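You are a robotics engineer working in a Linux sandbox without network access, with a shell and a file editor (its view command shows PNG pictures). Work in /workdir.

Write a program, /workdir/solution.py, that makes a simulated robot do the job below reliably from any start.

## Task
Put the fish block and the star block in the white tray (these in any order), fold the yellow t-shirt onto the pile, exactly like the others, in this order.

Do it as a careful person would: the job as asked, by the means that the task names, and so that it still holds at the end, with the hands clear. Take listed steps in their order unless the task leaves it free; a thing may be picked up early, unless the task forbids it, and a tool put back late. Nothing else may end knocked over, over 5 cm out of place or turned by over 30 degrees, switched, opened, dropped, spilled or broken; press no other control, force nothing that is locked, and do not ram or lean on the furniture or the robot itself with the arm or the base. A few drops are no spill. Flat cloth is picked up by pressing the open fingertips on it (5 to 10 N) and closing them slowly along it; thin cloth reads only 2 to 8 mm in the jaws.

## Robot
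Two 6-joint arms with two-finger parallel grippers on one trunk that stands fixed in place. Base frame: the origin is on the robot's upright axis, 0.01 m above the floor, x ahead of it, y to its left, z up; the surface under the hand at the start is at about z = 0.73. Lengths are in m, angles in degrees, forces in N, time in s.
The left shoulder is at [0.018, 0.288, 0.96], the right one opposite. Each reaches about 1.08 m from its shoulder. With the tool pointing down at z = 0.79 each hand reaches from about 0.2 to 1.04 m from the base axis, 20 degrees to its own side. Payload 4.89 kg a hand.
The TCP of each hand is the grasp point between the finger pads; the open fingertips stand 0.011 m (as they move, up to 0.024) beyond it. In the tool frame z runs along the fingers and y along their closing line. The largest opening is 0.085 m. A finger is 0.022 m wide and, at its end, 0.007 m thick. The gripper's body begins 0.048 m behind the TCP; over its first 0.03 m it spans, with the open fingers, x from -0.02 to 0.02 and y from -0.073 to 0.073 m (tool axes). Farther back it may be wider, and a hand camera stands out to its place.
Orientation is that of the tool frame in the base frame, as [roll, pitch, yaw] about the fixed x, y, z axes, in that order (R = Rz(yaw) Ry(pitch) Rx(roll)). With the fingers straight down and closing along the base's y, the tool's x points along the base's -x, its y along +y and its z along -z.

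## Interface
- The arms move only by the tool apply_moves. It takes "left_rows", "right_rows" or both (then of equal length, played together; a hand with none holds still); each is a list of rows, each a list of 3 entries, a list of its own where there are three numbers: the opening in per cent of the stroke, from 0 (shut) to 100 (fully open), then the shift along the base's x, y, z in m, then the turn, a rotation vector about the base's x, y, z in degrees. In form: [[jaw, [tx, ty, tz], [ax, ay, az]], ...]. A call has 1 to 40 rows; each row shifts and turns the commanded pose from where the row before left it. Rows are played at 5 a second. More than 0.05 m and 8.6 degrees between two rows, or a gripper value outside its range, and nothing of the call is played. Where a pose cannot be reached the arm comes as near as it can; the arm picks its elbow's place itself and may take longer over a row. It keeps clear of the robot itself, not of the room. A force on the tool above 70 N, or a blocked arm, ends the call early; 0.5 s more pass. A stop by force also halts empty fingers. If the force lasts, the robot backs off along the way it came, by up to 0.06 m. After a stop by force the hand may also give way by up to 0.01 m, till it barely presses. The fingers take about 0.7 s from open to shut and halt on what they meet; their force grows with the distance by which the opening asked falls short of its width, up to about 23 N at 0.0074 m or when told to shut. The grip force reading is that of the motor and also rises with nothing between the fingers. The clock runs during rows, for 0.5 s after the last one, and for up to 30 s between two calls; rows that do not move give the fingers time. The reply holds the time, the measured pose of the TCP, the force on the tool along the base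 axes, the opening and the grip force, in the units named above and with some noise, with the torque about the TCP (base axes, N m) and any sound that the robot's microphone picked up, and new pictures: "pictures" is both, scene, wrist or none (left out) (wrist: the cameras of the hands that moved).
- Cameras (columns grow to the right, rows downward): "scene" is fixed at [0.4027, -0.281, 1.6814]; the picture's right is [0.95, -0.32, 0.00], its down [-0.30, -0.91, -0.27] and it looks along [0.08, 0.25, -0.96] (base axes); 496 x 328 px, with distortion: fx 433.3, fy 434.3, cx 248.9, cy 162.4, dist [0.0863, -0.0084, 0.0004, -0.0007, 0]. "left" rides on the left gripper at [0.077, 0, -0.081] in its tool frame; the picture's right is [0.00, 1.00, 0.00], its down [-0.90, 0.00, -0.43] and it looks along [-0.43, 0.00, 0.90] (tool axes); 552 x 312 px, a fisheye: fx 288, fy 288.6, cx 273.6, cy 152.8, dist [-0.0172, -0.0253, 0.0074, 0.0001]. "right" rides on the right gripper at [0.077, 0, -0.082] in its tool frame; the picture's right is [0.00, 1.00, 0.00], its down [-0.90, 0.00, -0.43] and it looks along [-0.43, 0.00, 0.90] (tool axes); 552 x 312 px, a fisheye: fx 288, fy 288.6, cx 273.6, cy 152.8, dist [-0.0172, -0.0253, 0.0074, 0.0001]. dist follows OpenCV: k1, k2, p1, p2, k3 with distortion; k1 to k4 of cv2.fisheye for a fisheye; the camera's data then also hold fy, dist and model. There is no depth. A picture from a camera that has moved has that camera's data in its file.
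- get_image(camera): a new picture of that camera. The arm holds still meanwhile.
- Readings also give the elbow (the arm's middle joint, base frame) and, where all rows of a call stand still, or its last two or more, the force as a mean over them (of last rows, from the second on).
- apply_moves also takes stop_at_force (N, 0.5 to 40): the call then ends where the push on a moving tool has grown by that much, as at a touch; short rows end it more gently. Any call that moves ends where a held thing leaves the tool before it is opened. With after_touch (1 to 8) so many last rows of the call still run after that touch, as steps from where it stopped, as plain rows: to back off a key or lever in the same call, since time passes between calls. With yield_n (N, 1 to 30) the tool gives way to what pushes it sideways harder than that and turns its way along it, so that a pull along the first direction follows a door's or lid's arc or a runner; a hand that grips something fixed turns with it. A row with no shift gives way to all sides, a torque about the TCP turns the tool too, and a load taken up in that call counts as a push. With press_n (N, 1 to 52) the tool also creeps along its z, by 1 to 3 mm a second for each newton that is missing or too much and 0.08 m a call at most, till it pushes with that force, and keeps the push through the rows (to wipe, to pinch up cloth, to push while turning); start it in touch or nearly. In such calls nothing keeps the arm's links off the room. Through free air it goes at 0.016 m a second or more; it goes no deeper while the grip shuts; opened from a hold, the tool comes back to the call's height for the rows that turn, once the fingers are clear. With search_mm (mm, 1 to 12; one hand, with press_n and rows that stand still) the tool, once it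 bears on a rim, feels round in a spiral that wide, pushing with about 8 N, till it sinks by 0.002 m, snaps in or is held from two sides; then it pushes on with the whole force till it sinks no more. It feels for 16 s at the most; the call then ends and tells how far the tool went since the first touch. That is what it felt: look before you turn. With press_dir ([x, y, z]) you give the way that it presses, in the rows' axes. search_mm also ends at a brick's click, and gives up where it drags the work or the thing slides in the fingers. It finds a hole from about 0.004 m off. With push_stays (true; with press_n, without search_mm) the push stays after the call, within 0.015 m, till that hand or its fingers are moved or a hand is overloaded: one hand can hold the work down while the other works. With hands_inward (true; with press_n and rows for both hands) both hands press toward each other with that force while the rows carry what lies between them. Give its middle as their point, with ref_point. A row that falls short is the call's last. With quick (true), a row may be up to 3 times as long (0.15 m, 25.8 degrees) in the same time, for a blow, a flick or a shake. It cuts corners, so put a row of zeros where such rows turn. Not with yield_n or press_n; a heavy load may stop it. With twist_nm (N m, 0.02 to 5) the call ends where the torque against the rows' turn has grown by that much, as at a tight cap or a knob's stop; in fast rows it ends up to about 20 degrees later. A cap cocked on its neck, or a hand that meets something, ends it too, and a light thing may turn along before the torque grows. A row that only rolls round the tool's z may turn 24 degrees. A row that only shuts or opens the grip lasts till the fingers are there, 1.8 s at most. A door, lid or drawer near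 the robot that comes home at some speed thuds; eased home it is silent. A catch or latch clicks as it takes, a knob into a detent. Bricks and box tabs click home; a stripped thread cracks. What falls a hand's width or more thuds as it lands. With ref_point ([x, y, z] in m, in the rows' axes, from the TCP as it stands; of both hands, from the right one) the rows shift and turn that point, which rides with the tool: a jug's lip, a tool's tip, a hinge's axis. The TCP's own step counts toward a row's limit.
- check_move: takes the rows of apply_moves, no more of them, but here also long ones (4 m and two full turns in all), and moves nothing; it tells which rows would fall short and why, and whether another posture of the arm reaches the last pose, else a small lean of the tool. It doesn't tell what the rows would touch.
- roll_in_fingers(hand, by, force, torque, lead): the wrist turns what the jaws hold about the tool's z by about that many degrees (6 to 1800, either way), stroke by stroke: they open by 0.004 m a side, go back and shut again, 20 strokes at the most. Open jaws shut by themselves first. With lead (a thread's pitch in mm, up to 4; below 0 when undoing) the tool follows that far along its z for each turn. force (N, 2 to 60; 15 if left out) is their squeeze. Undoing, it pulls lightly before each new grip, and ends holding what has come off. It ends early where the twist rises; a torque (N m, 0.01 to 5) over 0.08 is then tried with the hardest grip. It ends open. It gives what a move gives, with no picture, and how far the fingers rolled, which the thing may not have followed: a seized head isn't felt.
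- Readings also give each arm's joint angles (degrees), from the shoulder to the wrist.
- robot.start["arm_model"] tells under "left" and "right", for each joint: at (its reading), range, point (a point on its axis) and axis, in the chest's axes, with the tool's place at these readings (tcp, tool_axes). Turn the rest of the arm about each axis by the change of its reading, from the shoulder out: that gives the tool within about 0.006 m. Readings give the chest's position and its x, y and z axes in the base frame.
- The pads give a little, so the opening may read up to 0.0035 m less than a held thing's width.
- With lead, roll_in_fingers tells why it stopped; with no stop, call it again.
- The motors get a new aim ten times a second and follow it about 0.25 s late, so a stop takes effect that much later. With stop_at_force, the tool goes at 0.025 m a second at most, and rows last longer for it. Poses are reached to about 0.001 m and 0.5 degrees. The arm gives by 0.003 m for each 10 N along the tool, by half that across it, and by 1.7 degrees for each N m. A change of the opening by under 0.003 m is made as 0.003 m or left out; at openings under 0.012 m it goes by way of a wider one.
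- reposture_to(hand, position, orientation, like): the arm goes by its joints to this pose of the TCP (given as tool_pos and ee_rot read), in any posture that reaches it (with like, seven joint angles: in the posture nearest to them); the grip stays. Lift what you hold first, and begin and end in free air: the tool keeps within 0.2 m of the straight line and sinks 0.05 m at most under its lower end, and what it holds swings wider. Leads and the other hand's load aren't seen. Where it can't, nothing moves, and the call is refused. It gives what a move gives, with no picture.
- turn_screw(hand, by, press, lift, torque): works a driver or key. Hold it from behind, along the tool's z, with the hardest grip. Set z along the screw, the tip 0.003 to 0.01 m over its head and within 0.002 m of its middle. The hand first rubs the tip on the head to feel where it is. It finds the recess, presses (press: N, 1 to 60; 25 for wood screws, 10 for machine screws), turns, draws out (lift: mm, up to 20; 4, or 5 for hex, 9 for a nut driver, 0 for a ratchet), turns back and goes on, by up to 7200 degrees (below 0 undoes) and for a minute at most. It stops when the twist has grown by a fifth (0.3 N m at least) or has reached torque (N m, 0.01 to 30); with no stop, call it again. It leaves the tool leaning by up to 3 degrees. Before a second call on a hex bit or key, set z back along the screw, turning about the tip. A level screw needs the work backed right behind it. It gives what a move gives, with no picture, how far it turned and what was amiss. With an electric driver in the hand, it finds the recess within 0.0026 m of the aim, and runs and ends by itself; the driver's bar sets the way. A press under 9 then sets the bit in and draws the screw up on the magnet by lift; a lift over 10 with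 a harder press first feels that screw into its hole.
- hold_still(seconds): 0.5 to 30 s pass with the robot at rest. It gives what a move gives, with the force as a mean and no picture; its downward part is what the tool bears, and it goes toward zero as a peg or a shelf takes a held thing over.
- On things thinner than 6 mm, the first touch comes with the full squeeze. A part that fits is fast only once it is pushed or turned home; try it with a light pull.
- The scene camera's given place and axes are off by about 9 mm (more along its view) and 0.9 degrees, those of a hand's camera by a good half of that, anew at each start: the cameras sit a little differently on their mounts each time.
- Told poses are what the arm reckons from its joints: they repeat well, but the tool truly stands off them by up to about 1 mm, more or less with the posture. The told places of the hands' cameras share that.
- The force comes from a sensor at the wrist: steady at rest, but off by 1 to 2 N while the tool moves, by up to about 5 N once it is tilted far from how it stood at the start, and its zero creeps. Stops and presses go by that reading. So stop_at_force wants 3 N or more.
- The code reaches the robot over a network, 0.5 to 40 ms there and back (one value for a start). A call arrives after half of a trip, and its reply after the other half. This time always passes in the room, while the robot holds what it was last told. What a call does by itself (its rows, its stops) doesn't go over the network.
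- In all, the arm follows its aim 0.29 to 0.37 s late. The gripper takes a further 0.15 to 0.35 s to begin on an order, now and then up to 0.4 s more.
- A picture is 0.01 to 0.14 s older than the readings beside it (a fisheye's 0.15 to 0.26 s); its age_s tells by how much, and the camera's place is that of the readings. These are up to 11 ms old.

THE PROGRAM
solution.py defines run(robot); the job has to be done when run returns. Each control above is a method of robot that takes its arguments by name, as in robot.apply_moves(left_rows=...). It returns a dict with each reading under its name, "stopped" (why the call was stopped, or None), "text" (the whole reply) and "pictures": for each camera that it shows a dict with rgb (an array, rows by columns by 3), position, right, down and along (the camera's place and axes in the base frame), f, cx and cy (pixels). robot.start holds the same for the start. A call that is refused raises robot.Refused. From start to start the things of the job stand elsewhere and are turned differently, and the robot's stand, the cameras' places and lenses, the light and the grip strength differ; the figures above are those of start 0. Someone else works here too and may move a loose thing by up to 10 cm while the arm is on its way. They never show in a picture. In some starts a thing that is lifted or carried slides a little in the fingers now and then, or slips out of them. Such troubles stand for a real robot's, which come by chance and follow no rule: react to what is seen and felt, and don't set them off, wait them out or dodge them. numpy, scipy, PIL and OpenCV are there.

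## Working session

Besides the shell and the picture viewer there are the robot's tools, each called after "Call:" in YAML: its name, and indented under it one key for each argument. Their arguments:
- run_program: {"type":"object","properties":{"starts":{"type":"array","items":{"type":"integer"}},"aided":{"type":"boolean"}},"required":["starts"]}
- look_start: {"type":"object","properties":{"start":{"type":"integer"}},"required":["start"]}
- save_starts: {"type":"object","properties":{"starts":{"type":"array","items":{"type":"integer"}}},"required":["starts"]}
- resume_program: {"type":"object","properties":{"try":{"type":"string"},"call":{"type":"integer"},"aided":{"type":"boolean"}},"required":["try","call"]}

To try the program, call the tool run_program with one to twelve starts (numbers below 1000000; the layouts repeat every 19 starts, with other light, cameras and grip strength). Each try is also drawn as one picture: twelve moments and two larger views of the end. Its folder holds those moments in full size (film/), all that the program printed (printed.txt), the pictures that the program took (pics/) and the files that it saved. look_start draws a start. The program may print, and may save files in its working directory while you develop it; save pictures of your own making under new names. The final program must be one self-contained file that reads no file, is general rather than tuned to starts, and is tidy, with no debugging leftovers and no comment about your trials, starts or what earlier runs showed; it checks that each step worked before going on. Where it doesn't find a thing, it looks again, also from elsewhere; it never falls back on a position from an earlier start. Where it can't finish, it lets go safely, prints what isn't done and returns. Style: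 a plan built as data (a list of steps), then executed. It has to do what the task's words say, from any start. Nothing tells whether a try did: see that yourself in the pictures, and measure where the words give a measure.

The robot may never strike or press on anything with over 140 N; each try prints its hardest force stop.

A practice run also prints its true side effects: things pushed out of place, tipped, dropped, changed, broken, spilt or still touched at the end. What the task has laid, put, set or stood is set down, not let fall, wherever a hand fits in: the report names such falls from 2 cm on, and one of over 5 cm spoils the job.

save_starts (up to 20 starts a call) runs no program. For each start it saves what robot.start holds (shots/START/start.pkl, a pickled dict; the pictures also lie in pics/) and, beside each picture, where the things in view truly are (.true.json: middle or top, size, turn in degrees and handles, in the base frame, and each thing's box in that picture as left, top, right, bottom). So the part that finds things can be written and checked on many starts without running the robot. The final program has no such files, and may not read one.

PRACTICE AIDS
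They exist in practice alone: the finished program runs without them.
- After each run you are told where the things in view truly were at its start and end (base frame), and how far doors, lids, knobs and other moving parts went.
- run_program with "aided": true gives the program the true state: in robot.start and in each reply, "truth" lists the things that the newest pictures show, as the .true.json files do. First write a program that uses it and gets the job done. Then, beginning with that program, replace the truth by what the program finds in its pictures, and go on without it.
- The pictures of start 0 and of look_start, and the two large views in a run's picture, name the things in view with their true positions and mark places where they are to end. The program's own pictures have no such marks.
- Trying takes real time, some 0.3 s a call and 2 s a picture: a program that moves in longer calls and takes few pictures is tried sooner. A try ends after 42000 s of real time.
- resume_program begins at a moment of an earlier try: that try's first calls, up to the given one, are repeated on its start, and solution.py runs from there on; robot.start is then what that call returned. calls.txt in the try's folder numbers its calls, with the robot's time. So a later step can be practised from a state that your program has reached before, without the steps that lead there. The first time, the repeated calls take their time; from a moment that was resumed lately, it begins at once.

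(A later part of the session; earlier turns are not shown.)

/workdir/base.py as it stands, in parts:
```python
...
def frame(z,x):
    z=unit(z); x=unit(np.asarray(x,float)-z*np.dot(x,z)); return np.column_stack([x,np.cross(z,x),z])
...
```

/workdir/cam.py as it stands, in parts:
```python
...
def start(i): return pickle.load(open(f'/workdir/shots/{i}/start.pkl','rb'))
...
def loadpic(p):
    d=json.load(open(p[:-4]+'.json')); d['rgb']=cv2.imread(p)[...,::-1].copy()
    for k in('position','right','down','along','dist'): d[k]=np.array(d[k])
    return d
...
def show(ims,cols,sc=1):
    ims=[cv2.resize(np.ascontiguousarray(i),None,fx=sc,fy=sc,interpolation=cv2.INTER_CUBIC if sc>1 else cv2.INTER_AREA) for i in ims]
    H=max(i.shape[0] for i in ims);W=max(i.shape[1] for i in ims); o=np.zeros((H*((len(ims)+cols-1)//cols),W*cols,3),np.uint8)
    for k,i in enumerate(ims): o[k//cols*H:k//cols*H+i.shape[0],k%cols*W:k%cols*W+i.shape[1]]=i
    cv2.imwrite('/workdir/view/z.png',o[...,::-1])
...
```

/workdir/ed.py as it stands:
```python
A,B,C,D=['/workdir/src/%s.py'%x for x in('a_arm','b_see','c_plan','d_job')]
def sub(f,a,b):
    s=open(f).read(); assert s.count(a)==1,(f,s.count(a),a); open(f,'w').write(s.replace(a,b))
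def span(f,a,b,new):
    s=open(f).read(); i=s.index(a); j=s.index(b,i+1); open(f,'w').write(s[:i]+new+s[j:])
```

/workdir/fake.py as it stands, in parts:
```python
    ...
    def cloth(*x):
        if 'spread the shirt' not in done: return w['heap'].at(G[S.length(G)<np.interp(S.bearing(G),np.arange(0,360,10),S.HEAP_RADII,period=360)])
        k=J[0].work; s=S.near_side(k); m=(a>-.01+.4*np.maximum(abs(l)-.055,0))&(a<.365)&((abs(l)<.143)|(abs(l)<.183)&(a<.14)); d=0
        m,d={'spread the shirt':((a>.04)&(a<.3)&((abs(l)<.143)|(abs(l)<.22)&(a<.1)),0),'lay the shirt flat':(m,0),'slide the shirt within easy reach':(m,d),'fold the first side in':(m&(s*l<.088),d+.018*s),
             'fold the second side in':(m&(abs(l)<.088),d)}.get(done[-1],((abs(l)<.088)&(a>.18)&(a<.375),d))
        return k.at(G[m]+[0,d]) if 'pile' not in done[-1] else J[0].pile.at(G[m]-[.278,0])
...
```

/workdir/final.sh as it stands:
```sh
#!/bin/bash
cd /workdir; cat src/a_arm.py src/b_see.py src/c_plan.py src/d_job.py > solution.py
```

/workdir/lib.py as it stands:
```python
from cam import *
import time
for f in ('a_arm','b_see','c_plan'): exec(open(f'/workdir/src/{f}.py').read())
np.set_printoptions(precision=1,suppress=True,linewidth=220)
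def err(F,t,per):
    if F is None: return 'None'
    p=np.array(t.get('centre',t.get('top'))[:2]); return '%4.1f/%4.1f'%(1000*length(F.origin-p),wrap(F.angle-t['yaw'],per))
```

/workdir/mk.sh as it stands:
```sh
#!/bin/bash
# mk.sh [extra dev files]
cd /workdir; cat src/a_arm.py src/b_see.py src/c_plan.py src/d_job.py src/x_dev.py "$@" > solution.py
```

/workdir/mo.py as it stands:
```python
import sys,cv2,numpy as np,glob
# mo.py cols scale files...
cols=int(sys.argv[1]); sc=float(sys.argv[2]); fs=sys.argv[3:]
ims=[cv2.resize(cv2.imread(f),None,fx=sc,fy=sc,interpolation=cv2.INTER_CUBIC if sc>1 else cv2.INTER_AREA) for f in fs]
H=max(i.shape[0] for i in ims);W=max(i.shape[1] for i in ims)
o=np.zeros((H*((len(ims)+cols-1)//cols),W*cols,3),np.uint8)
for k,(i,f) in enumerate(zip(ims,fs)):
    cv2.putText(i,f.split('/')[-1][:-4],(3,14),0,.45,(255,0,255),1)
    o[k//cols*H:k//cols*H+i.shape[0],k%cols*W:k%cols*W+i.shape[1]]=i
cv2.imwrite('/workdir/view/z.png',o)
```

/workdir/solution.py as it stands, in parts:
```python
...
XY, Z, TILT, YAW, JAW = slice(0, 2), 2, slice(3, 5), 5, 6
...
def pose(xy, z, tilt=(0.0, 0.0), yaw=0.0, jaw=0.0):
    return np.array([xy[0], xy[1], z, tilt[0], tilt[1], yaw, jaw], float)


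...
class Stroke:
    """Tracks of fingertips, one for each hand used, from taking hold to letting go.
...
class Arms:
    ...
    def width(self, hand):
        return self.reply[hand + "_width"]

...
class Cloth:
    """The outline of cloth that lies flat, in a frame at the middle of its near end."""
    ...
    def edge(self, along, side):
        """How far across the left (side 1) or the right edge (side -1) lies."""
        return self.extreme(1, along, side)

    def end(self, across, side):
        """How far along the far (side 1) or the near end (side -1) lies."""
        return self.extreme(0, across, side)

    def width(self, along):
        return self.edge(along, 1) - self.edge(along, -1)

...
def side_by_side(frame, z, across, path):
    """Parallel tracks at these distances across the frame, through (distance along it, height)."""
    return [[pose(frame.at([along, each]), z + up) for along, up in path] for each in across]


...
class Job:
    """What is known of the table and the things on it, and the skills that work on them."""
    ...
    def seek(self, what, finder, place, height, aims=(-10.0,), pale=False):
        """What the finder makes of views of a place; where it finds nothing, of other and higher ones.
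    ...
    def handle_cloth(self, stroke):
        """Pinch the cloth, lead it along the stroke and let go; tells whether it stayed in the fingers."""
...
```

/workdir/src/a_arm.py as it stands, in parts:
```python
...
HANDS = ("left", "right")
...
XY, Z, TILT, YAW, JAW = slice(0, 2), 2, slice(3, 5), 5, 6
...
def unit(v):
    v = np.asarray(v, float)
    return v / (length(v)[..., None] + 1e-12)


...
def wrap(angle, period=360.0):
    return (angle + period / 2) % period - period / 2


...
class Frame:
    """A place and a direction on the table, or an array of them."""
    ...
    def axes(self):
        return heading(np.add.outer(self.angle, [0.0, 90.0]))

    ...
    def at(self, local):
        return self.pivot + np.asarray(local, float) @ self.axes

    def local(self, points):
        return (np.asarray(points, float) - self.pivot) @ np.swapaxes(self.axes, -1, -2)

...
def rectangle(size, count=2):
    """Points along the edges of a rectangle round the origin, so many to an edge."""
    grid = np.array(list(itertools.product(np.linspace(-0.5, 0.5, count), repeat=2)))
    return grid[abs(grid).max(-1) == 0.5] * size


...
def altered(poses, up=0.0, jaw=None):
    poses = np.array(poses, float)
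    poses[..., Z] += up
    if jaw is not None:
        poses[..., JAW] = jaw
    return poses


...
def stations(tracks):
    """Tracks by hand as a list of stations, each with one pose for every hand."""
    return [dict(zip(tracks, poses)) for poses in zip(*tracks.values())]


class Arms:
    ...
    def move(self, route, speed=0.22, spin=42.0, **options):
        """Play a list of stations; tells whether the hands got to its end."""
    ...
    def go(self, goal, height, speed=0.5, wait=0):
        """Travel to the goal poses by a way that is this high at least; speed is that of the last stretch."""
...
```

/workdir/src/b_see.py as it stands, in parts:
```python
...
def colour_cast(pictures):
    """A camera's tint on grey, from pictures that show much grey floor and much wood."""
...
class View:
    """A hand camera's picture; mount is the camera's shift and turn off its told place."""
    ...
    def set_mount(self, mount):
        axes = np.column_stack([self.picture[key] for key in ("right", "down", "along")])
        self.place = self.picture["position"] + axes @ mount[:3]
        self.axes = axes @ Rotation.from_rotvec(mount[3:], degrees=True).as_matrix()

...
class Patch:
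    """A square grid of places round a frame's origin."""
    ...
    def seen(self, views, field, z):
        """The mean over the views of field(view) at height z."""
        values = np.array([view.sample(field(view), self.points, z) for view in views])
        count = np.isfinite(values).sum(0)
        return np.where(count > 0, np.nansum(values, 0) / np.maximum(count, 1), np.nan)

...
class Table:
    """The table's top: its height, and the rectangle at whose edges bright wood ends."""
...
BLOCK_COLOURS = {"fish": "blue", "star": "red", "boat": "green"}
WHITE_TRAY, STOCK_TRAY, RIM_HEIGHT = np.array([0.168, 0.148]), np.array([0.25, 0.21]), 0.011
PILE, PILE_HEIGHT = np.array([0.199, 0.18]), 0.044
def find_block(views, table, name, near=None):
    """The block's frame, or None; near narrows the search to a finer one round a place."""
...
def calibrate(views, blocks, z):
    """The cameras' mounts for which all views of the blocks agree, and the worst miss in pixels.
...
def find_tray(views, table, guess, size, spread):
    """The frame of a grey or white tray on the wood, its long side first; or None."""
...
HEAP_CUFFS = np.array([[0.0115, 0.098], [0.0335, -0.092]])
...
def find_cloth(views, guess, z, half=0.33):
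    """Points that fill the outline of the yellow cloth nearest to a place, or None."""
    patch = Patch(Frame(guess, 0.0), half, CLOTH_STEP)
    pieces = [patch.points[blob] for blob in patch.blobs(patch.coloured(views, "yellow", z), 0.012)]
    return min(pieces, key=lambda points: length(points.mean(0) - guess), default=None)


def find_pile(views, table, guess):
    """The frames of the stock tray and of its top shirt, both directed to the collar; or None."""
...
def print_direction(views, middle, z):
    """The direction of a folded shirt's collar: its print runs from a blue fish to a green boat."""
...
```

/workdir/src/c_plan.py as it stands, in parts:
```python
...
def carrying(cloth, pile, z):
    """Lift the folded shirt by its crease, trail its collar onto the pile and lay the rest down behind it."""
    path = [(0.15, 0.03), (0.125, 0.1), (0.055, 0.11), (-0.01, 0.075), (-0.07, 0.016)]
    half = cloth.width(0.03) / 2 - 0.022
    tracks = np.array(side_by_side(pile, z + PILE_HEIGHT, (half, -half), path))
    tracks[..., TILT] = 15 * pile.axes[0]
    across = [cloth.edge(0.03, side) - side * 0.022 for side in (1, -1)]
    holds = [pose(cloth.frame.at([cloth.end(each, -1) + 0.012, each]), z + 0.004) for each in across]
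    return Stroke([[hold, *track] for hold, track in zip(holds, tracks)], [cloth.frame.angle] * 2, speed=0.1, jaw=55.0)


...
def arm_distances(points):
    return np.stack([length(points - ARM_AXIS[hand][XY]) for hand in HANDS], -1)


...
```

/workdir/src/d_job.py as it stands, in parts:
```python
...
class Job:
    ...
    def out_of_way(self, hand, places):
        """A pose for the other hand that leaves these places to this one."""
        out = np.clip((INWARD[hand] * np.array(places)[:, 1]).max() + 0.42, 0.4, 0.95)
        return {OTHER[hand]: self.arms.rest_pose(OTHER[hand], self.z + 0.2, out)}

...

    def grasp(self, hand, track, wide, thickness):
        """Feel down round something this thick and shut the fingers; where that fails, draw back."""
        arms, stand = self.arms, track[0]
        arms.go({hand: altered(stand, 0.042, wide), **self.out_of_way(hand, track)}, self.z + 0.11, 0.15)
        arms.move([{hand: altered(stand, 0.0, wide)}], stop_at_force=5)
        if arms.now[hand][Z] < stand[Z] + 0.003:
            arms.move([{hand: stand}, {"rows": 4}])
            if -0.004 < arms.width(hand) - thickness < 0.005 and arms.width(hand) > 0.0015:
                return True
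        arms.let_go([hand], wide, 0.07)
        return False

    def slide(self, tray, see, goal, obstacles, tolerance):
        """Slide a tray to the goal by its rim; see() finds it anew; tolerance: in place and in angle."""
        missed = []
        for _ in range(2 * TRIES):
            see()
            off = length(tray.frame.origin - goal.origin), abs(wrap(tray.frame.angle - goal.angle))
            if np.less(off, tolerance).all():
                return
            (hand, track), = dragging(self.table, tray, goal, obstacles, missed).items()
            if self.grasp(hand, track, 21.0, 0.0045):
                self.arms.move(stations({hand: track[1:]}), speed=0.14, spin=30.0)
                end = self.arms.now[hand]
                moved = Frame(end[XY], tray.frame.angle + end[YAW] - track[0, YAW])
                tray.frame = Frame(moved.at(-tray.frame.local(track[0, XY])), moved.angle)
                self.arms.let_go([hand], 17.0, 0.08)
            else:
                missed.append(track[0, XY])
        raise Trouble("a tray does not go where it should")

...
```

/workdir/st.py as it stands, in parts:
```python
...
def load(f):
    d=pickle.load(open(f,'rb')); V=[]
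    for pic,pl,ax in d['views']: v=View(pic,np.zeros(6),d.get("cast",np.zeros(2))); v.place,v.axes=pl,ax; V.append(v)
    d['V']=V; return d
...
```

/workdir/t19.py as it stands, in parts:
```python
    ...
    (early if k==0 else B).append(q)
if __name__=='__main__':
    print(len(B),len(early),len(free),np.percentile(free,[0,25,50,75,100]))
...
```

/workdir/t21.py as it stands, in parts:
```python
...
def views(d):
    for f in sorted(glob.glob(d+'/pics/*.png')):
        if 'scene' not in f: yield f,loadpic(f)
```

View /workdir/view/z.png

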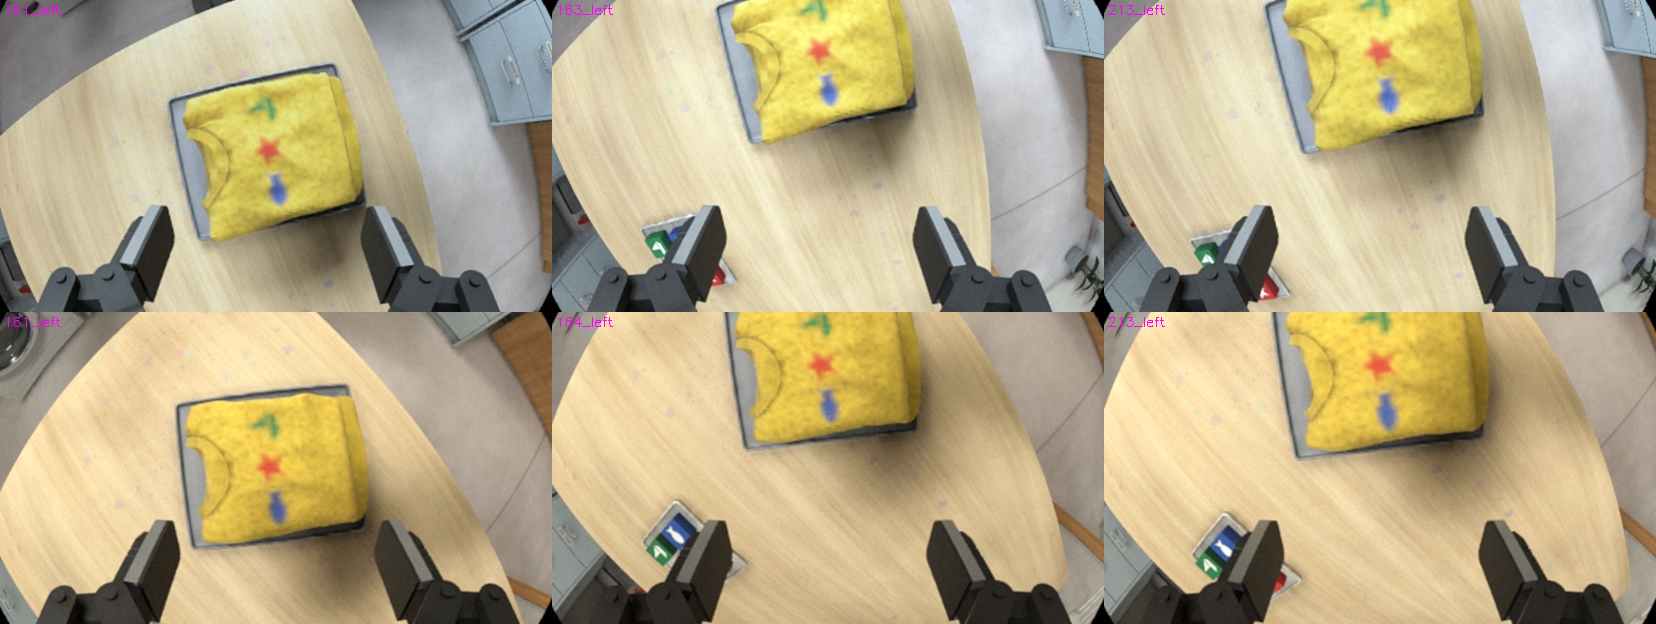

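```bash
cd /workdir; cat > chk.py <<'E'
# chk.py RUN [starts]: rebuild state from a run's pictures; measure the stacked shirt; picture of the final pile
from lib import *
import sys,os
from multiprocessing import Pool
def aim(v,z,below=0): r=v.axes[:,2]; return (v.place+r*(z-v.place[2])/r[2])[:2]
def state(d):
    P=[(f[:-4].split('_')[-1],loadpic(f)) for f in sorted(glob.glob(d+'/pics/*.png')) if 'scene' not in f and '/000_' not in f]
    z=np.median([P[6+k][1]['position'][2]-h for k,h in enumerate((.26,.4,.24,.33)*2)])
    casts={h:colour_cast([p for k,p in P[:6] if k==h]) for h in HANDS}; V=lambda k,m=None:View(P[k][1],m[P[k][0]] if m else np.zeros(6),casts[P[k][0]])
    tb=Table([V(k) for k in range(6)],z); vs={h:[V(k) for k in range(6,14) if P[k][0]==h] for h in HANDS}; mid=aim(vs['left'][1],z)
    B={n:find_block(vs['right'],tb,n,mid) for n in BLOCK_COLOURS}; m,w=calibrate(vs,{n:b.origin for n,b in B.items() if b},z)
    H=np.array([p['position'][2]-z for _,p in P]); ks=[k for k in range(25,len(P)-1) if abs(H[k:k+2]-.4).max()<.006]
    if not ks: return None
    k=ks[0]; b=[V(k-2,m),V(k-1,m)]; tray,pile=find_pile(b,tb,aim(b[0],z)); a=[V(k,m),V(k+1,m)]
    e=[j for j in range(k,len(P)-1) if abs(H[j:j+2]-.36).max()<.006][-1]
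    return dict(z=z,table=tb,mounts=m,casts=casts,tray=tray,pile=pile,before=b,after=a,end=[V(e,m),V(e+1,m)],worst=w)
def top(views,F,z,half=.15):
    p=Patch(F,half,.001); im=np.dstack([p.seen(views[:1],lambda v:v.picture['rgb'][...,c].astype('f4'),z) for c in range(3)]); return np.ascontiguousarray(np.nan_to_num(im).astype('u1'))
def one(d):
    s=state(d); n=d.split('start')[-1]
    if not s: return n+' no stack',[]
    z=s['z']+PILE_HEIGHT+.01; o=s['pile'].local(find_cloth(s['after'],s['pile'].origin,z)); e=1000*(np.r_[-o.min(0),o.max(0)]-np.r_[PILE,PILE]/2)
    t=find_tray(s['end'],s['table'],aim(s['end'][0],s['z']),STOCK_TRAY,.1); pd=print_direction(s['end'],t.origin,z); t=Frame(t.origin,pd+wrap(t.angle-pd,180))
    F=Frame(t.at(s['tray'].local(s['pile'].origin)),t.angle); o2=F.local(find_cloth(s['end'],F.origin,z)); e2=1000*(np.r_[-o2.min(0),o2.max(0)]-np.r_[PILE,PILE]/2)
    ims=[top(s['after'],s['pile'],z),top(s['end'],F,z)]
    for im in ims: cv2.rectangle(im,(60,50),(240,250),(255,0,255),1); cv2.putText(im,n,(3,14),0,.5,(255,0,255),1)
    return f"{n} rear,side,front,side {e.round()} size {(1000*np.ptp(o,axis=0)).round()} | at home {e2.round()}",ims
if __name__=='__main__':
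    A=[a for a in sys.argv[2:] if a!='-e']
    ds=[f'runs/{sys.argv[1]}_start{s}' for s in A] or sorted(glob.glob(f'runs/{sys.argv[1]}_*'))
    R=Pool(2).map(one,ds,1)
    for t,_ in R: print(t)
    show([r[1]['-e' in sys.argv] for r in R if r[1]],6)
E
OMP_NUM_THREADS=1 python chk.py 035
```

```text
multiprocessing.pool.RemoteTraceback: 
"""
Traceback (most recent call last):
  File "/workdir/chk.py", line 23, in one
    t=find_tray(s['end'],s['table'],aim(s['end'][0],s['z']),STOCK_TRAY,.1); pd=print_direction(s['end'],t.origin,z); t=Frame(t.origin,pd+wrap(t.angle-pd,180))
                                                                                                        ^^^^^^^^
AttributeError: 'NoneType' object has no attribute 'origin'
"""

The above exception was the direct cause of the following exception:

Traceback (most recent call last):
  File "/workdir/chk.py", line 31, in <module>
    R=Pool(2).map(one,ds,1)
AttributeError: 'NoneType' object has no attribute 'origin'
```

View /workdir/view/z.png

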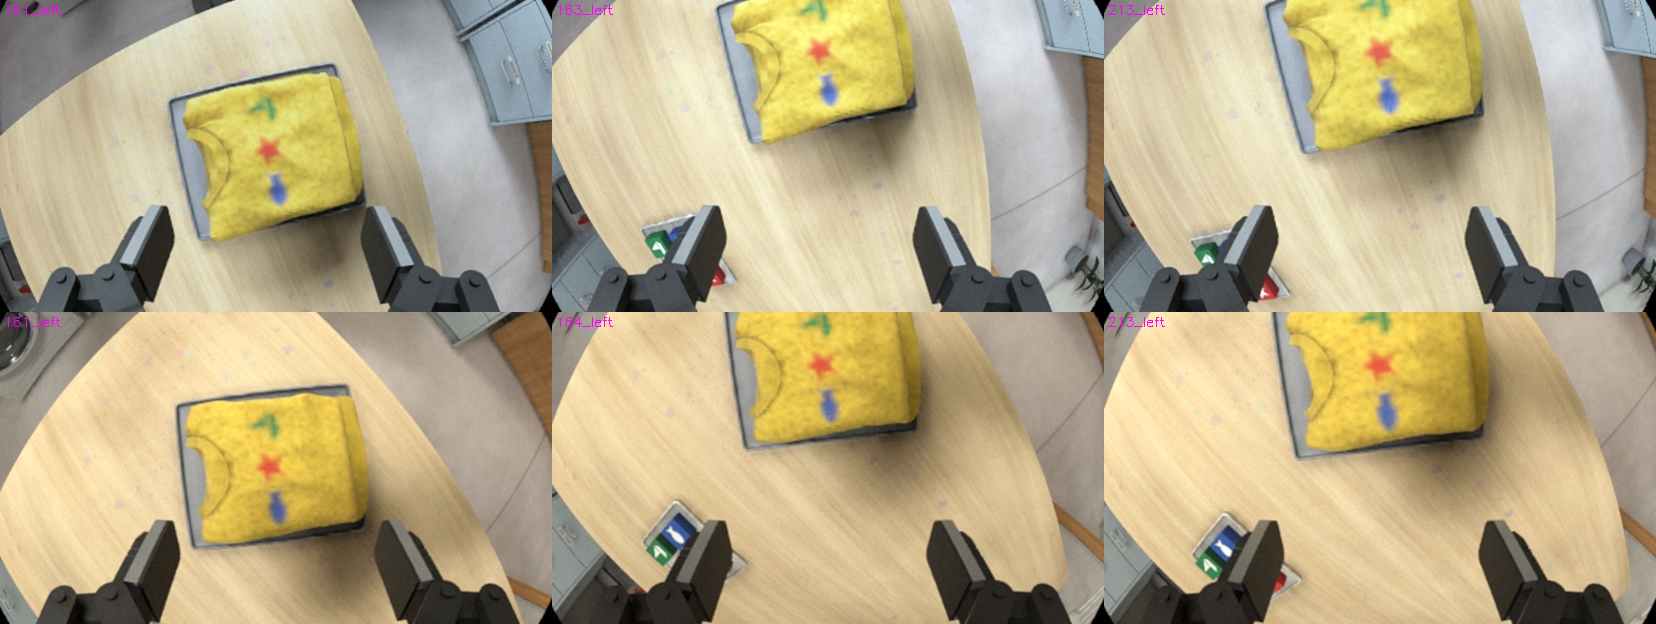

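```bash
cd /workdir && python - <<'E'
from ed import *
sub('chk.py',"    t=find_tray(s['end']","    if not find_tray(s['end'],s['table'],aim(s['end'][0],s['z']),STOCK_TRAY,.1): s['end']=s['after']; n+='!'\n    t=find_tray(s['end']")
E
OMP_NUM_THREADS=1 python chk.py 035
```

```text
1000 rear,side,front,side [-5.  0. 12.  0.] size [206. 181.] | at home [-6. -2. 14.  4.]
1001 rear,side,front,side [-9. -1.  4.  0.] size [194. 180.] | at home [-8. -1.  5.  6.]
1002 rear,side,front,side [-6. 10.  1.  4.] size [194. 194.] | at home [-4.  9. -1.  6.]
1003 rear,side,front,side [-7.  4.  9. -1.] size [201. 182.] | at home [-5.  4. 11.  4.]
1004 rear,side,front,side [-4. -2.  1.  2.] size [196. 180.] | at home [-3. -4.  3.  5.]
1005 rear,side,front,side [-2.  1. -3.  1.] size [194. 182.] | at home [-3.  0. -2.  7.]
1006 rear,side,front,side [-9. -1.  8.  4.] size [198. 183.] | at home [-8. -5.  6.  6.]
1007! rear,side,front,side [-7.  1. 14.  9.] size [206. 190.] | at home [-8.  0. 14. 10.]
1008 rear,side,front,side [13. -4. -5.  5.] size [207. 182.] | at home [13.  0. -9.  3.]
1009 rear,side,front,side [-7. -1.  4. -3.] size [196. 177.] | at home [-7. -0.  4.  0.]
1010 no stack
1011 rear,side,front,side [17. -1. -0. -6.] size [215. 173.] | at home [17.  0. -5. -7.]
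```

View /workdir/view/z.png

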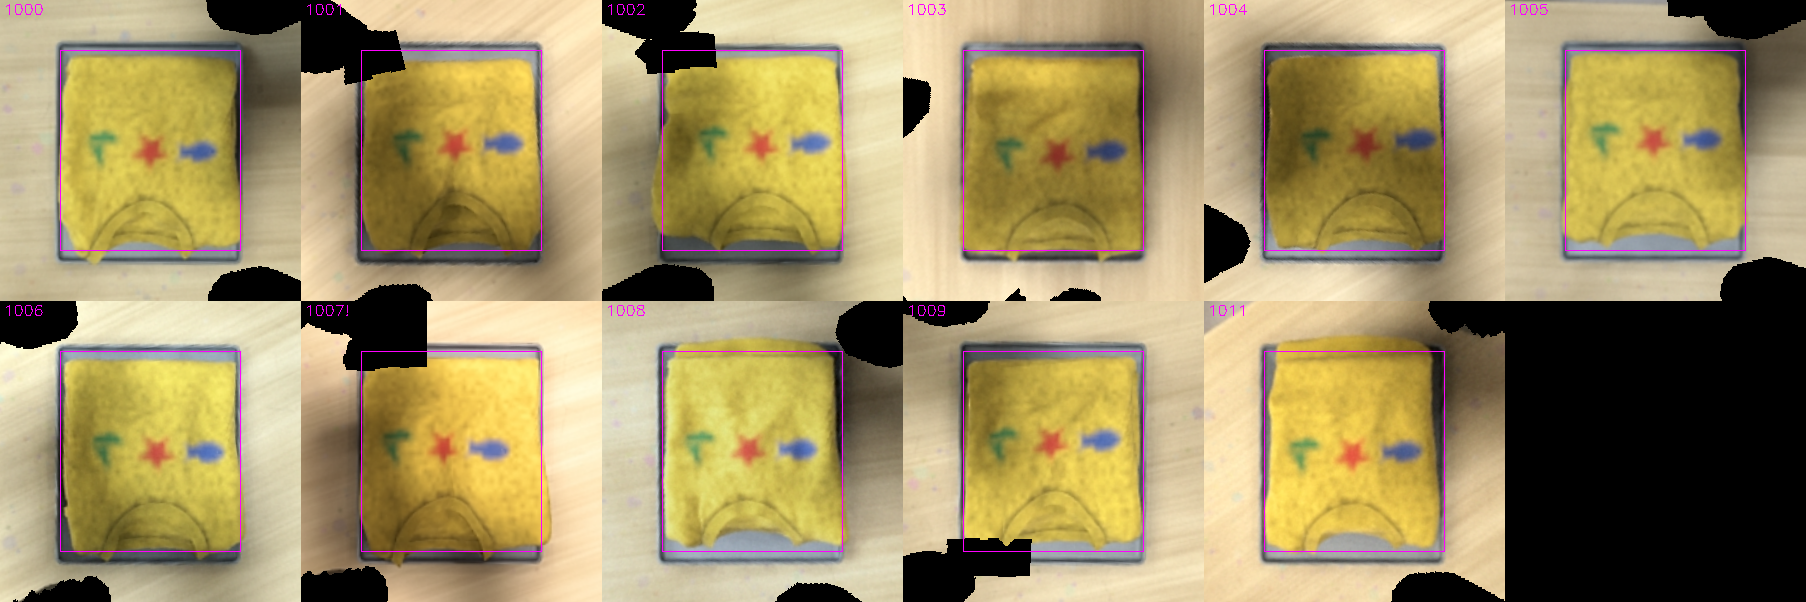

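```bash
cd /workdir && cat > t21.py <<'E'
from chk import *
for n in sys.argv[2:]:
    d=f'runs/{sys.argv[1]}_start{n}'; s=state(d)
    for f in sorted(glob.glob(d+'/pics/*.png'))[40:]:
        p=loadpic(f); h=f[:-4].split('_')[-1]
        if abs(p['position'][2]-s['z']-.38)<.006: break
    else:
        f=[f for f in sorted(glob.glob(d+'/pics/*.png'))[25:] if abs(loadpic(f)['position'][2]-s['z']-.38)<.006][0]; p=loadpic(f); h=f[:-4].split('_')[-1]
    v=View(p,s['mounts'][h],s['casts'][h]); pts=find_cloth([v],aim(v,s['z']),s['z']+.012); print(f,Cloth(pts,s['pile'].angle).length)
    pickle.dump(dict(z=s['z'],mounts=s['mounts'],casts=s['casts'],pile=(s['pile'].origin,s['pile'].angle),pts=pts),open(f'/workdir/view/res{n}.pkl','wb'))
E
python t21.py 035 1008 1011; sed -n 124,130p runs/035_start1008/calls.txt; sed -n 124,130p runs/035_start1011/calls.txt
cat > src/e5.py <<'E'

import os,pickle,re
np.set_printoptions(precision=3,suppress=True,linewidth=200)
def carrying(cloth, pile, z):
    half = cloth.width(0.03) / 2 - 0.022
    tracks = np.array(side_by_side(pile, z + PILE_HEIGHT, (half, -half), PATH))
    tracks[..., TILT] = 15 * pile.axes[0]
    across = [cloth.edge(0.03, side) - side * 0.022 for side in (1, -1)]
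    holds = [pose(cloth.frame.at([cloth.end(each, -1) + 0.012, each]), z + 0.004) for each in across]
    return Stroke([[hold, *track] for hold, track in zip(holds, tracks)], [cloth.frame.angle] * 2, speed=0.1, jaw=55.0)
def run(robot):
    n=re.findall(r'start(\d+)',os.getcwd())[-1]; s=pickle.load(open(f'/workdir/view/res{n}.pkl','rb'))
    j=Job(robot); j.z=s['z']; j.mounts=s['mounts']; j.casts=s['casts']; j.pile=Frame(*s['pile']); j.cloth=Cloth(s['pts'],j.pile.angle)
    def tell(tag,r):
        T=r['truth']; o=[tag]
        for t in sorted(T,key=lambda t:t.get('centre',[0,0,0])[2]):
            if 'folded' in t['name'] or 'stock' in t['name']: o+=[t['name'][:6],(1000*j.pile.local(t.get('centre',t.get('top'))[:2])).round()]
            if t['name']=='yellow t-shirt': o+=['hem,neck']+[(1000*np.r_[j.pile.local(p[:2]),p[2]-j.z-PILE_HEIGHT]).round() for p in t['own_corners'][:2]+[t['neck']]]
        print(*o)
    f=j.arms.follow
    def follow(route,speed):
        if not SPLIT: return f(route,speed)
        for k,st in enumerate(route): f([st],speed); tell(PATH[k],robot.get_image(camera='scene'))
    j.arms.follow=follow
    j.handle_cloth(carrying(j.cloth,j.pile,j.z))
    z=j.z+PILE_HEIGHT+.01; V=j.seek('x',lambda v:v,j.pile.origin,.4,(0.,-20.)); o=j.pile.local(find_cloth(V,j.pile.origin,z))
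    print((1000*(np.r_[-o.min(0),o.max(0)]-np.r_[PILE,PILE]/2)).round(),(1000*np.ptp(o,axis=0)).round()); tell('end',robot.get_image(camera='left'))
    p=Patch(j.pile,.15,.001); cv2.imwrite('top.png',np.nan_to_num(np.dstack([p.seen(V[:1],lambda v:v.picture['rgb'][...,c].astype('f4'),z) for c in (2,1,0)])).astype('u1'))
E
cat > rs.sh <<'E'
#!/bin/bash
cd /workdir; ./final.sh; cat src/e5.py >> solution.py; echo "$1" >> solution.py
E
chmod +x rs.sh; ./rs.sh "SPLIT=1; PATH=[(0.15, 0.03), (0.125, 0.1), (0.055, 0.11), (0.0225,0.0925), (-0.01, 0.075), (-0.04,0.045), (-0.07, 0.016)]"
```

```text
runs/035_start1008/pics/135_left.png 0.17235284725517797
runs/035_start1011/pics/135_left.png 0.17848410949124296
124 230.4 s get_image
125 231.9 s apply_moves
126 231.9 s get_image
127 235.0 s apply_moves
128 238.1 s apply_moves
129 242.9 s apply_moves
130 244.7 s apply_moves
124 239.6 s get_image
125 241.1 s apply_moves
126 241.2 s get_image
127 244.3 s apply_moves
128 246.8 s apply_moves
129 251.7 s apply_moves
130 253.6 s apply_moves
```

Call:
resume_program:
  try: "035_start1008"
  call: 126
  aided: true

```text
start 1008: the program ran to its end; ended at 255 s after 22 calls; force stops 0; side effects: block tray was pushed out of place; tee board was pushed out of place; picture: runs/036_start1008/film.png
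truly, at the start (base frame, m): fish block middle [0.659, 0.144, 0.762], turned -140.0 degrees; white tray top [0.731, 0.049, 0.752], turned -144.0 degrees; star block middle [0.573, 0.113, 0.762], turned -146.0 degrees; yellow t-shirt middle [0.815, -0.163, 0.782], its own corners (two of the hem, then the upper outer ends) [[0.732, -0.103, 0.751], [0.784, -0.18, 0.749], [0.798, -0.261, 0.752], [0.872, -0.079, 0.749]], the middle of its top edge [0.904, -0.215, 0.759], 23% lying open; boat block middle [0.715, -0.006, 0.766], turned -144.0 degrees; print block tray middle [0.731, 0.049, 0.753], turned -144.0 degrees
truly, at the end (base frame, m): fish block middle [0.957, 0.162, 0.766], turned -144.0 degrees; star block middle [1.026, 0.216, 0.766], turned -143.0 degrees; yellow t-shirt middle [0.588, 0.304, 0.806], its own corners (two of the hem, then the upper outer ends) [[0.654, 0.254, 0.803], [0.588, 0.224, 0.805], [0.544, 0.258, 0.802], [0.619, 0.284, 0.797]], the middle of its top edge [0.632, 0.223, 0.794], 28% lying open; folded yellow t-shirt middle [0.594, 0.301, 0.782], turned -149.0 degrees; folded yellow t-shirt middle [0.589, 0.302, 0.762], turned -150.0 degrees; stock tray middle [0.592, 0.299, 0.753], turned -150.0 degrees
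(0.15, 0.03) stock  [ 3. -2.] folded [-0. -3.] hem,neck [262.  25. -35.] [258. -41. -36.] [233.  -7.   6.] folded [2. 0.]
(0.125, 0.1) stock  [ 3. -2.] folded [-0. -3.] folded [2. 0.] hem,neck [156.  24. -35.] [155. -44. -33.] [196.  -7. -40.]
(0.055, 0.11) stock  [ 3. -2.] folded [-0. -3.] folded [2. 0.] hem,neck [125.  28. -19.] [122. -45. -14.] [136.  -8. -34.]
(0.0225, 0.0925) stock  [ 3. -2.] folded [-0. -3.] folded [2. 0.] hem,neck [124.  29. -13.] [121. -45.  -6.] [134.  -7. -25.]
(-0.01, 0.075) stock  [ 3. -2.] folded [-0. -3.] folded [2. 0.] hem,neck [113.  29.   6.] [109. -44.  10.] [122.  -7. -10.]
(-0.04, 0.045) stock  [ 3. -2.] folded [-1. -3.] folded [2. 0.] hem,neck [96. 28. 12.] [ 90. -42.  14.] [105.  -7.  -4.]
(-0.07, 0.016) stock  [ 3. -2.] folded [-1. -3.] folded [2. 0.] hem,neck [72. 29. 13.] [ 65. -43.  15.] [89. -6.  4.]
[-6.  5.  5. -2.] [198. 184.]
end stock  [ 3. -2.] folded [-1. -3.] folded [2. 0.] hem,neck [73. 29. 13.] [ 66. -43.  15.] [89. -6.  4.]
```

```bash
cd /workdir && ./rs.sh "SPLIT=1; PATH=[(0.15, 0.03), (0.125, 0.11), (0.075, 0.155), (0.02,0.13), (-0.03, 0.08), (-0.072, 0.016)]"
```

```text
(no output)
```

Call:
resume_program:
  try: "035_start1008"
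  call: 126
  aided: true

```text
start 1008: the program ran to its end; ended at 253 s after 20 calls; force stops 0; side effects: block tray was pushed out of place; tee board was pushed out of place; picture: runs/037_start1008/film.png
truly, at the start (base frame, m): fish block middle [0.659, 0.144, 0.762], turned -140.0 degrees; white tray top [0.731, 0.049, 0.752], turned -144.0 degrees; star block middle [0.573, 0.113, 0.762], turned -146.0 degrees; yellow t-shirt middle [0.815, -0.163, 0.782], its own corners (two of the hem, then the upper outer ends) [[0.732, -0.103, 0.751], [0.784, -0.18, 0.749], [0.798, -0.261, 0.752], [0.872, -0.079, 0.749]], the middle of its top edge [0.904, -0.215, 0.759], 23% lying open; boat block middle [0.715, -0.006, 0.766], turned -144.0 degrees; print block tray middle [0.731, 0.049, 0.753], turned -144.0 degrees
truly, at the end (base frame, m): fish block middle [0.957, 0.162, 0.766], turned -144.0 degrees; star block middle [1.026, 0.216, 0.766], turned -143.0 degrees; yellow t-shirt middle [0.589, 0.305, 0.805], its own corners (two of the hem, then the upper outer ends) [[0.653, 0.256, 0.804], [0.582, 0.222, 0.804], [0.547, 0.257, 0.802], [0.614, 0.284, 0.798]], the middle of its top edge [0.638, 0.223, 0.794], 29% lying open; folded yellow t-shirt middle [0.594, 0.301, 0.782], turned -149.0 degrees; folded yellow t-shirt middle [0.59, 0.302, 0.762], turned -150.0 degrees; stock tray middle [0.592, 0.299, 0.753], turned -150.0 degrees
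(0.15, 0.03) stock  [ 3. -2.] folded [-0. -3.] hem,neck [263.  26. -35.] [260. -40. -36.] [224.  -5.   4.] folded [2. 0.]
(0.125, 0.11) stock  [ 3. -2.] folded [-0. -3.] folded [2. 0.] hem,neck [151.  24. -32.] [154. -49. -26.] [185.  -1. -38.]
(0.075, 0.155) stock  [ 3. -2.] folded [-0. -3.] folded [2. 0.] hem,neck [89. 27.  9.] [ 96. -52.  17.] [104.  -5.  -8.]
(0.02, 0.13) stock  [ 3. -2.] folded [-0. -3.] folded [2. 0.] hem,neck [79. 25.  7.] [ 75. -50.   8.] [104.  -5. -15.]
(-0.03, 0.08) stock  [ 3. -2.] folded [-0. -3.] folded [2. 0.] hem,neck [78. 26.  9.] [ 73. -50.  10.] [105.  -4. -12.]
(-0.072, 0.016) stock  [ 3. -2.] folded [-0. -3.] folded [2. 0.] hem,neck [69. 29. 17.] [ 63. -49.  16.] [92. -0.  4.]
[-4.  7.  5.  2.] [200. 188.]
end stock  [ 3. -2.] folded [-0. -3.] folded [2. 0.] hem,neck [71. 29. 14.] [ 65. -49.  14.] [92. -0.  4.]
```

```bash
cd /workdir && ./rs.sh "SPLIT=0; PATH=[(0.15, 0.03), (0.125, 0.1), (0.055, 0.11), (-0.01, 0.075), (-0.07, 0.016)]"
```

```text
(no output)
```

Call:
resume_program:
  try: "035_start1008"
  call: 126
  aided: true

```text
start 1008: the program ran to its end; ended at 249 s after 9 calls; force stops 0; side effects: block tray was pushed out of place; tee board was pushed out of place; picture: runs/038_start1008/film.png
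truly, at the start (base frame, m): fish block middle [0.659, 0.144, 0.762], turned -140.0 degrees; white tray top [0.731, 0.049, 0.752], turned -144.0 degrees; star block middle [0.573, 0.113, 0.762], turned -146.0 degrees; yellow t-shirt middle [0.815, -0.163, 0.782], its own corners (two of the hem, then the upper outer ends) [[0.732, -0.103, 0.751], [0.784, -0.18, 0.749], [0.798, -0.261, 0.752], [0.872, -0.079, 0.749]], the middle of its top edge [0.904, -0.215, 0.759], 23% lying open; boat block middle [0.715, -0.006, 0.766], turned -144.0 degrees; print block tray middle [0.731, 0.049, 0.753], turned -144.0 degrees
truly, at the end (base frame, m): fish block middle [0.957, 0.162, 0.766], turned -144.0 degrees; star block middle [1.026, 0.216, 0.766], turned -143.0 degrees; yellow t-shirt middle [0.587, 0.303, 0.805], its own corners (two of the hem, then the upper outer ends) [[0.651, 0.255, 0.805], [0.587, 0.223, 0.804], [0.542, 0.257, 0.802], [0.617, 0.284, 0.797]], the middle of its top edge [0.63, 0.222, 0.794], 28% lying open; folded yellow t-shirt middle [0.594, 0.301, 0.782], turned -149.0 degrees; folded yellow t-shirt middle [0.589, 0.302, 0.762], turned -150.0 degrees; stock tray middle [0.592, 0.299, 0.753], turned -150.0 degrees
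[-5.  7.  4. -4.] [198. 183.]
end stock  [ 3. -2.] folded [-1. -3.] folded [2. 0.] hem,neck [71. 27. 15.] [ 67. -45.  14.] [89. -8.  4.]
```

```bash
cd /workdir && ls runs | tail -5 && python mo.py 3 1.6 runs/036_start1008/top.png runs/037_start1008/top.png runs/038_start1008/top.png
```

```text
035_start1010
035_start1011
036_start1008
037_start1008
038_start1008
```

View /workdir/view/z.png

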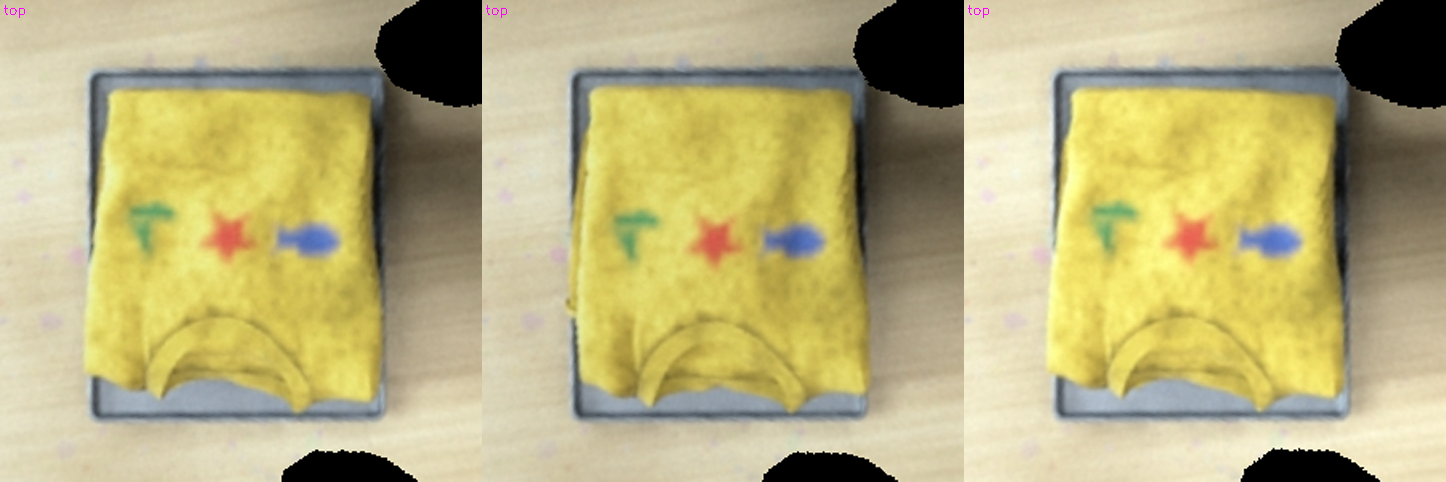

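```bash
cd /workdir && python - <<'E'
from ed import *
sub(C,"path = [(0.15, 0.03), (0.125, 0.1), (0.055, 0.11), (-0.01, 0.075), (-0.07, 0.016)]","path = [(0.15, 0.03), (0.125, 0.1), (0.07, 0.15), (0.015, 0.13), (-0.04, 0.075), (-0.072, 0.016)]")
sub(D,'''    def grasp(self, hand, track, wide, thickness):
        """Feel down round something this thick and shut the fingers; where that fails, draw back."""
        arms, stand = self.arms, track[0]
        arms.go({hand: altered(stand, 0.042, wide), **self.out_of_way(hand, track)}, self.z + 0.11, 0.15)
        arms.move([{hand: altered(stand, 0.0, wide)}], stop_at_force=5)
''','''    def grasp(self, hand, track, wide, thickness, aside=None):
        """Feel down round something this thick and shut the fingers; where that fails, draw back.

        aside: the fingers come down that far off and slide in, nudging back what hangs over the place.
        """
        arms, stand = self.arms, track[0]
        way = [altered(stand, 0.042), stand]
        if aside is not None:
            outside = stand + pose(aside, 0.0)
            way = [altered(outside, 0.042), altered(outside, 0.01), altered(stand, 0.01), stand]
        way = altered(way, jaw=wide)
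        arms.go({hand: way[0], **self.out_of_way(hand, track)}, self.z + 0.11, 0.15)
        arms.move(stations({hand: way[1:]}), stop_at_force=5)
''')
sub(D,'''            if self.grasp(hand, track, 21.0, 0.0045):
''','''            aside = 0.035 * unit(track[0, XY] - tray.frame.origin) if missed else None
            if self.grasp(hand, track, 21.0, 0.0045, aside):
''')
E
cat > t22.py <<'E'
from chk import *
d='runs/035_start1008'; s=state(d); F=sorted(f for f in glob.glob(d+'/pics/*.png') if '/000_' not in f)[14:16]
V=[View(loadpic(f),s['mounts'][f[:-4].split('_')[-1]],s['casts'][f[:-4].split('_')[-1]]) for f in F]; home,_=find_pile(V,s['table'],aim(V[0],s['z'])); print(home,s['tray'])
r=pickle.load(open('view/res1008.pkl','rb')); r.update(home=(home.origin,home.angle),tray=(s['tray'].origin,s['tray'].angle),table=(s['table'].normals,s['table'].offsets)); pickle.dump(r,open('view/res1008.pkl','wb'))
W=pickle.load(open('worlds.pkl','rb'))
for i in (3,48,29,2,64):
    w={n:Frame(*v) for n,v in W[i].items()}; print(i,{n:((100*f.origin).round(),round(float(f.angle))) for n,f in w.items()})
    print('  corners',(1000*arm_distances(w['stock'].at(rectangle(STOCK_TRAY))).min(-1)).round(),'rim',(1000*arm_distances(w['stock'].at(rectangle(STOCK_TRAY,40))).min()).round(),'cuffs',(1000*arm_distances(w['heap'].at(HEAP_CUFFS))).round().tolist())
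E
python t22.py
./rs.sh "
def run(robot):
    s=pickle.load(open('/workdir/view/res1008.pkl','rb')); j=Job(robot); j.z=s['z']; j.mounts=s['mounts']; j.casts=s['casts']
    tb=j.table=Table.__new__(Table); tb.z=j.z; tb.normals,tb.offsets=s['table']; tb.patch=Patch(Frame(np.array([0.7, 0.0]), 0.0), 1.25, 0.005)
    j.stock=Tray(STOCK_TRAY,Frame(*s['home']),Frame(*s['tray']),STOCK_GRIPS); w=Frame(np.array([1.012,.161]),-144.); j.white=Tray(WHITE_TRAY,w,w,[])
    g=j.grasp
    def grasp(*a): r=g(*a); print('grasp',j.stock.frame.local(a[1][0,XY]),a[-1],r); return r
    j.grasp=grasp; j.return_pile(); j.look(j.stock.frame.origin,.25,[0.],'left',ANY_TWIST)
"
```

```text
Frame(origin=array([1.1, 0.5]), angle=np.float64(-24.0)) Frame(origin=array([0.6, 0.3]), angle=np.float64(-60.0))
3 {'table': (array([ 46., -95.]), -7), 'stock': (array([123., -64.]), -107), 'heap': (array([ 60., -83.]), -79), 'white': (array([ 67., -65.]), 173), 'fish': (array([ 75., -52.]), 159), 'star': (array([ 66., -51.]), 173), 'boat': (array([ 62., -68.]), 173)}
  corners [1110. 1315. 1080. 1290.] rim 1080.0 cuffs [[1399.0, 756.0], [1381.0, 651.0]]
48 {'table': (array([ 59., -12.]), 5), 'stock': (array([135.,  29.]), -83), 'heap': (array([69.,  0.]), -69), 'white': (array([78., 22.]), -175), 'fish': (array([78., 36.]), -150), 'star': (array([68., 33.]), -179), 'boat': (array([74., 18.]), -175)}
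  corners [1170. 1378. 1231. 1430.] rim 1170.0 cuffs [[824.0, 852.0], [734.0, 662.0]]
29 {'table': (array([ 55., -28.]), 5), 'stock': (array([131.,  13.]), -83), 'heap': (array([ 65., -15.]), -69), 'white': (array([74.,  6.]), -175), 'fish': (array([74., 20.]), -150), 'star': (array([64., 18.]), -179), 'boat': (array([70.,  3.]), -175)}
  corners [1147. 1350. 1235. 1429.] rim 1147.0 cuffs [[878.0, 748.0], [819.0, 558.0]]
2 {'table': (array([33., -6.]), -31), 'stock': (array([119.,  -2.]), -114), 'heap': (array([51., -3.]), -88), 'white': (array([68., 12.]), 146), 'fish': (array([76., 22.]), 148), 'star': (array([67., 28.]), 137), 'boat': (array([62., 11.]), 146)}
  corners [1126. 1333. 1039. 1203.] rim 1039.0 cuffs [[718.0, 666.0], [608.0, 502.0]]
64 {'table': (array([33.,  3.]), -3), 'stock': (array([118.,  28.]), -86), 'heap': (array([53., 14.]), -70), 'white': (array([54., 34.]), 178), 'fish': (array([57., 46.]), 169), 'star': (array([47., 50.]), 151), 'boat': (array([49., 31.]), 178)}
  corners [1005. 1214. 1059. 1259.] rim 1005.0 cuffs [[624.0, 813.0], [526.0, 635.0]]
```

Call:
resume_program:
  try: "035_start1008"
  call: 134
  aided: true

```text
start 1008: the program ran to its end; ended at 283 s after 22 calls; force stops 0; side effects: block tray was pushed out of place; picture: runs/039_start1008/film.png
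truly, at the start (base frame, m): fish block middle [0.659, 0.144, 0.762], turned -140.0 degrees; white tray top [0.731, 0.049, 0.752], turned -144.0 degrees; star block middle [0.573, 0.113, 0.762], turned -146.0 degrees; yellow t-shirt middle [0.815, -0.163, 0.782], its own corners (two of the hem, then the upper outer ends) [[0.732, -0.103, 0.751], [0.784, -0.18, 0.749], [0.798, -0.261, 0.752], [0.872, -0.079, 0.749]], the middle of its top edge [0.904, -0.215, 0.759], 23% lying open; boat block middle [0.715, -0.006, 0.766], turned -144.0 degrees; print block tray middle [0.731, 0.049, 0.753], turned -144.0 degrees
truly, at the end (base frame, m): fish block middle [0.957, 0.162, 0.766], turned -144.0 degrees; white tray top [1.012, 0.161, 0.752], turned -144.0 degrees; star block middle [1.026, 0.216, 0.766], turned -143.0 degrees; yellow t-shirt middle [1.083, 0.491, 0.805], its own corners (two of the hem, then the upper outer ends) [[1.164, 0.491, 0.803], [1.135, 0.435, 0.802], [1.078, 0.429, 0.802], [1.116, 0.495, 0.797]], the middle of its top edge [1.16, 0.458, 0.785], 27% lying open; folded yellow t-shirt middle [1.065, 0.502, 0.782], turned -114.0 degrees; folded yellow t-shirt middle [1.082, 0.489, 0.762], turned -114.0 degrees; stock tray middle [1.076, 0.485, 0.753], turned -114.0 degrees; print block tray middle [1.012, 0.161, 0.753], turned -144.0 degrees; boat block middle [0.996, 0.106, 0.766], turned -144.0 degrees
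grasp [-0.123 -0.   ] None False
grasp [-0.123 -0.078] [-0.031  0.016] True
```

```bash
cd /workdir && ./mk.sh && OMP_NUM_THREADS=1 python fake.py 2>&1 | cut -c1-150 | tr '\n' ';' && ./final.sh && python -c "import solution" && tail -5 solution.py
```

```text
0 gap 0.010 t 227 ;1 gap 0.008 t 234 ;2 gap 0.013 t 254 ;3 gap 0.061 t 70 Not done: make room for folding: there is no room on the table where both hands can fold.;4 gap 0.019 t 240 ;5 gap 0.019 t 234 ;6 gap 0.016 t 239 ;7 gap 0.019 t 234 ;8 gap 0.019 t 229 ;9 gap 0.016 t 235 ;10 gap 0.019 t 248 ;11 gap 0.019 t 230 ;12 gap 0.019 t 231 ;13 gap 0.021 t 227 ;14 gap 0.021 t 228 ;15 gap 0.019 t 226 ;16 gap 0.019 t 231 ;17 gap 0.012 t 240 ;18 gap 0.019 t 228 ;40 gap 0.019 t 223 ;48 gap 0.009 t 174 Not done: slide the pile near: a tray is out of reach, or its way is not free.;64 gap 0.011 t 259 ;72 gap 0.012 t 224 ;22 gap 0.019 t 245 ;29 gap 0.010 t 180 Not done: slide the pile near: a tray is out of reach, or its way is not free.;        try:
            step.skill(job, *step.arguments)
        except (Trouble, robot.Refused) as trouble:
            print(f"Not done: {step.what}: {trouble}.")
            going = False
```

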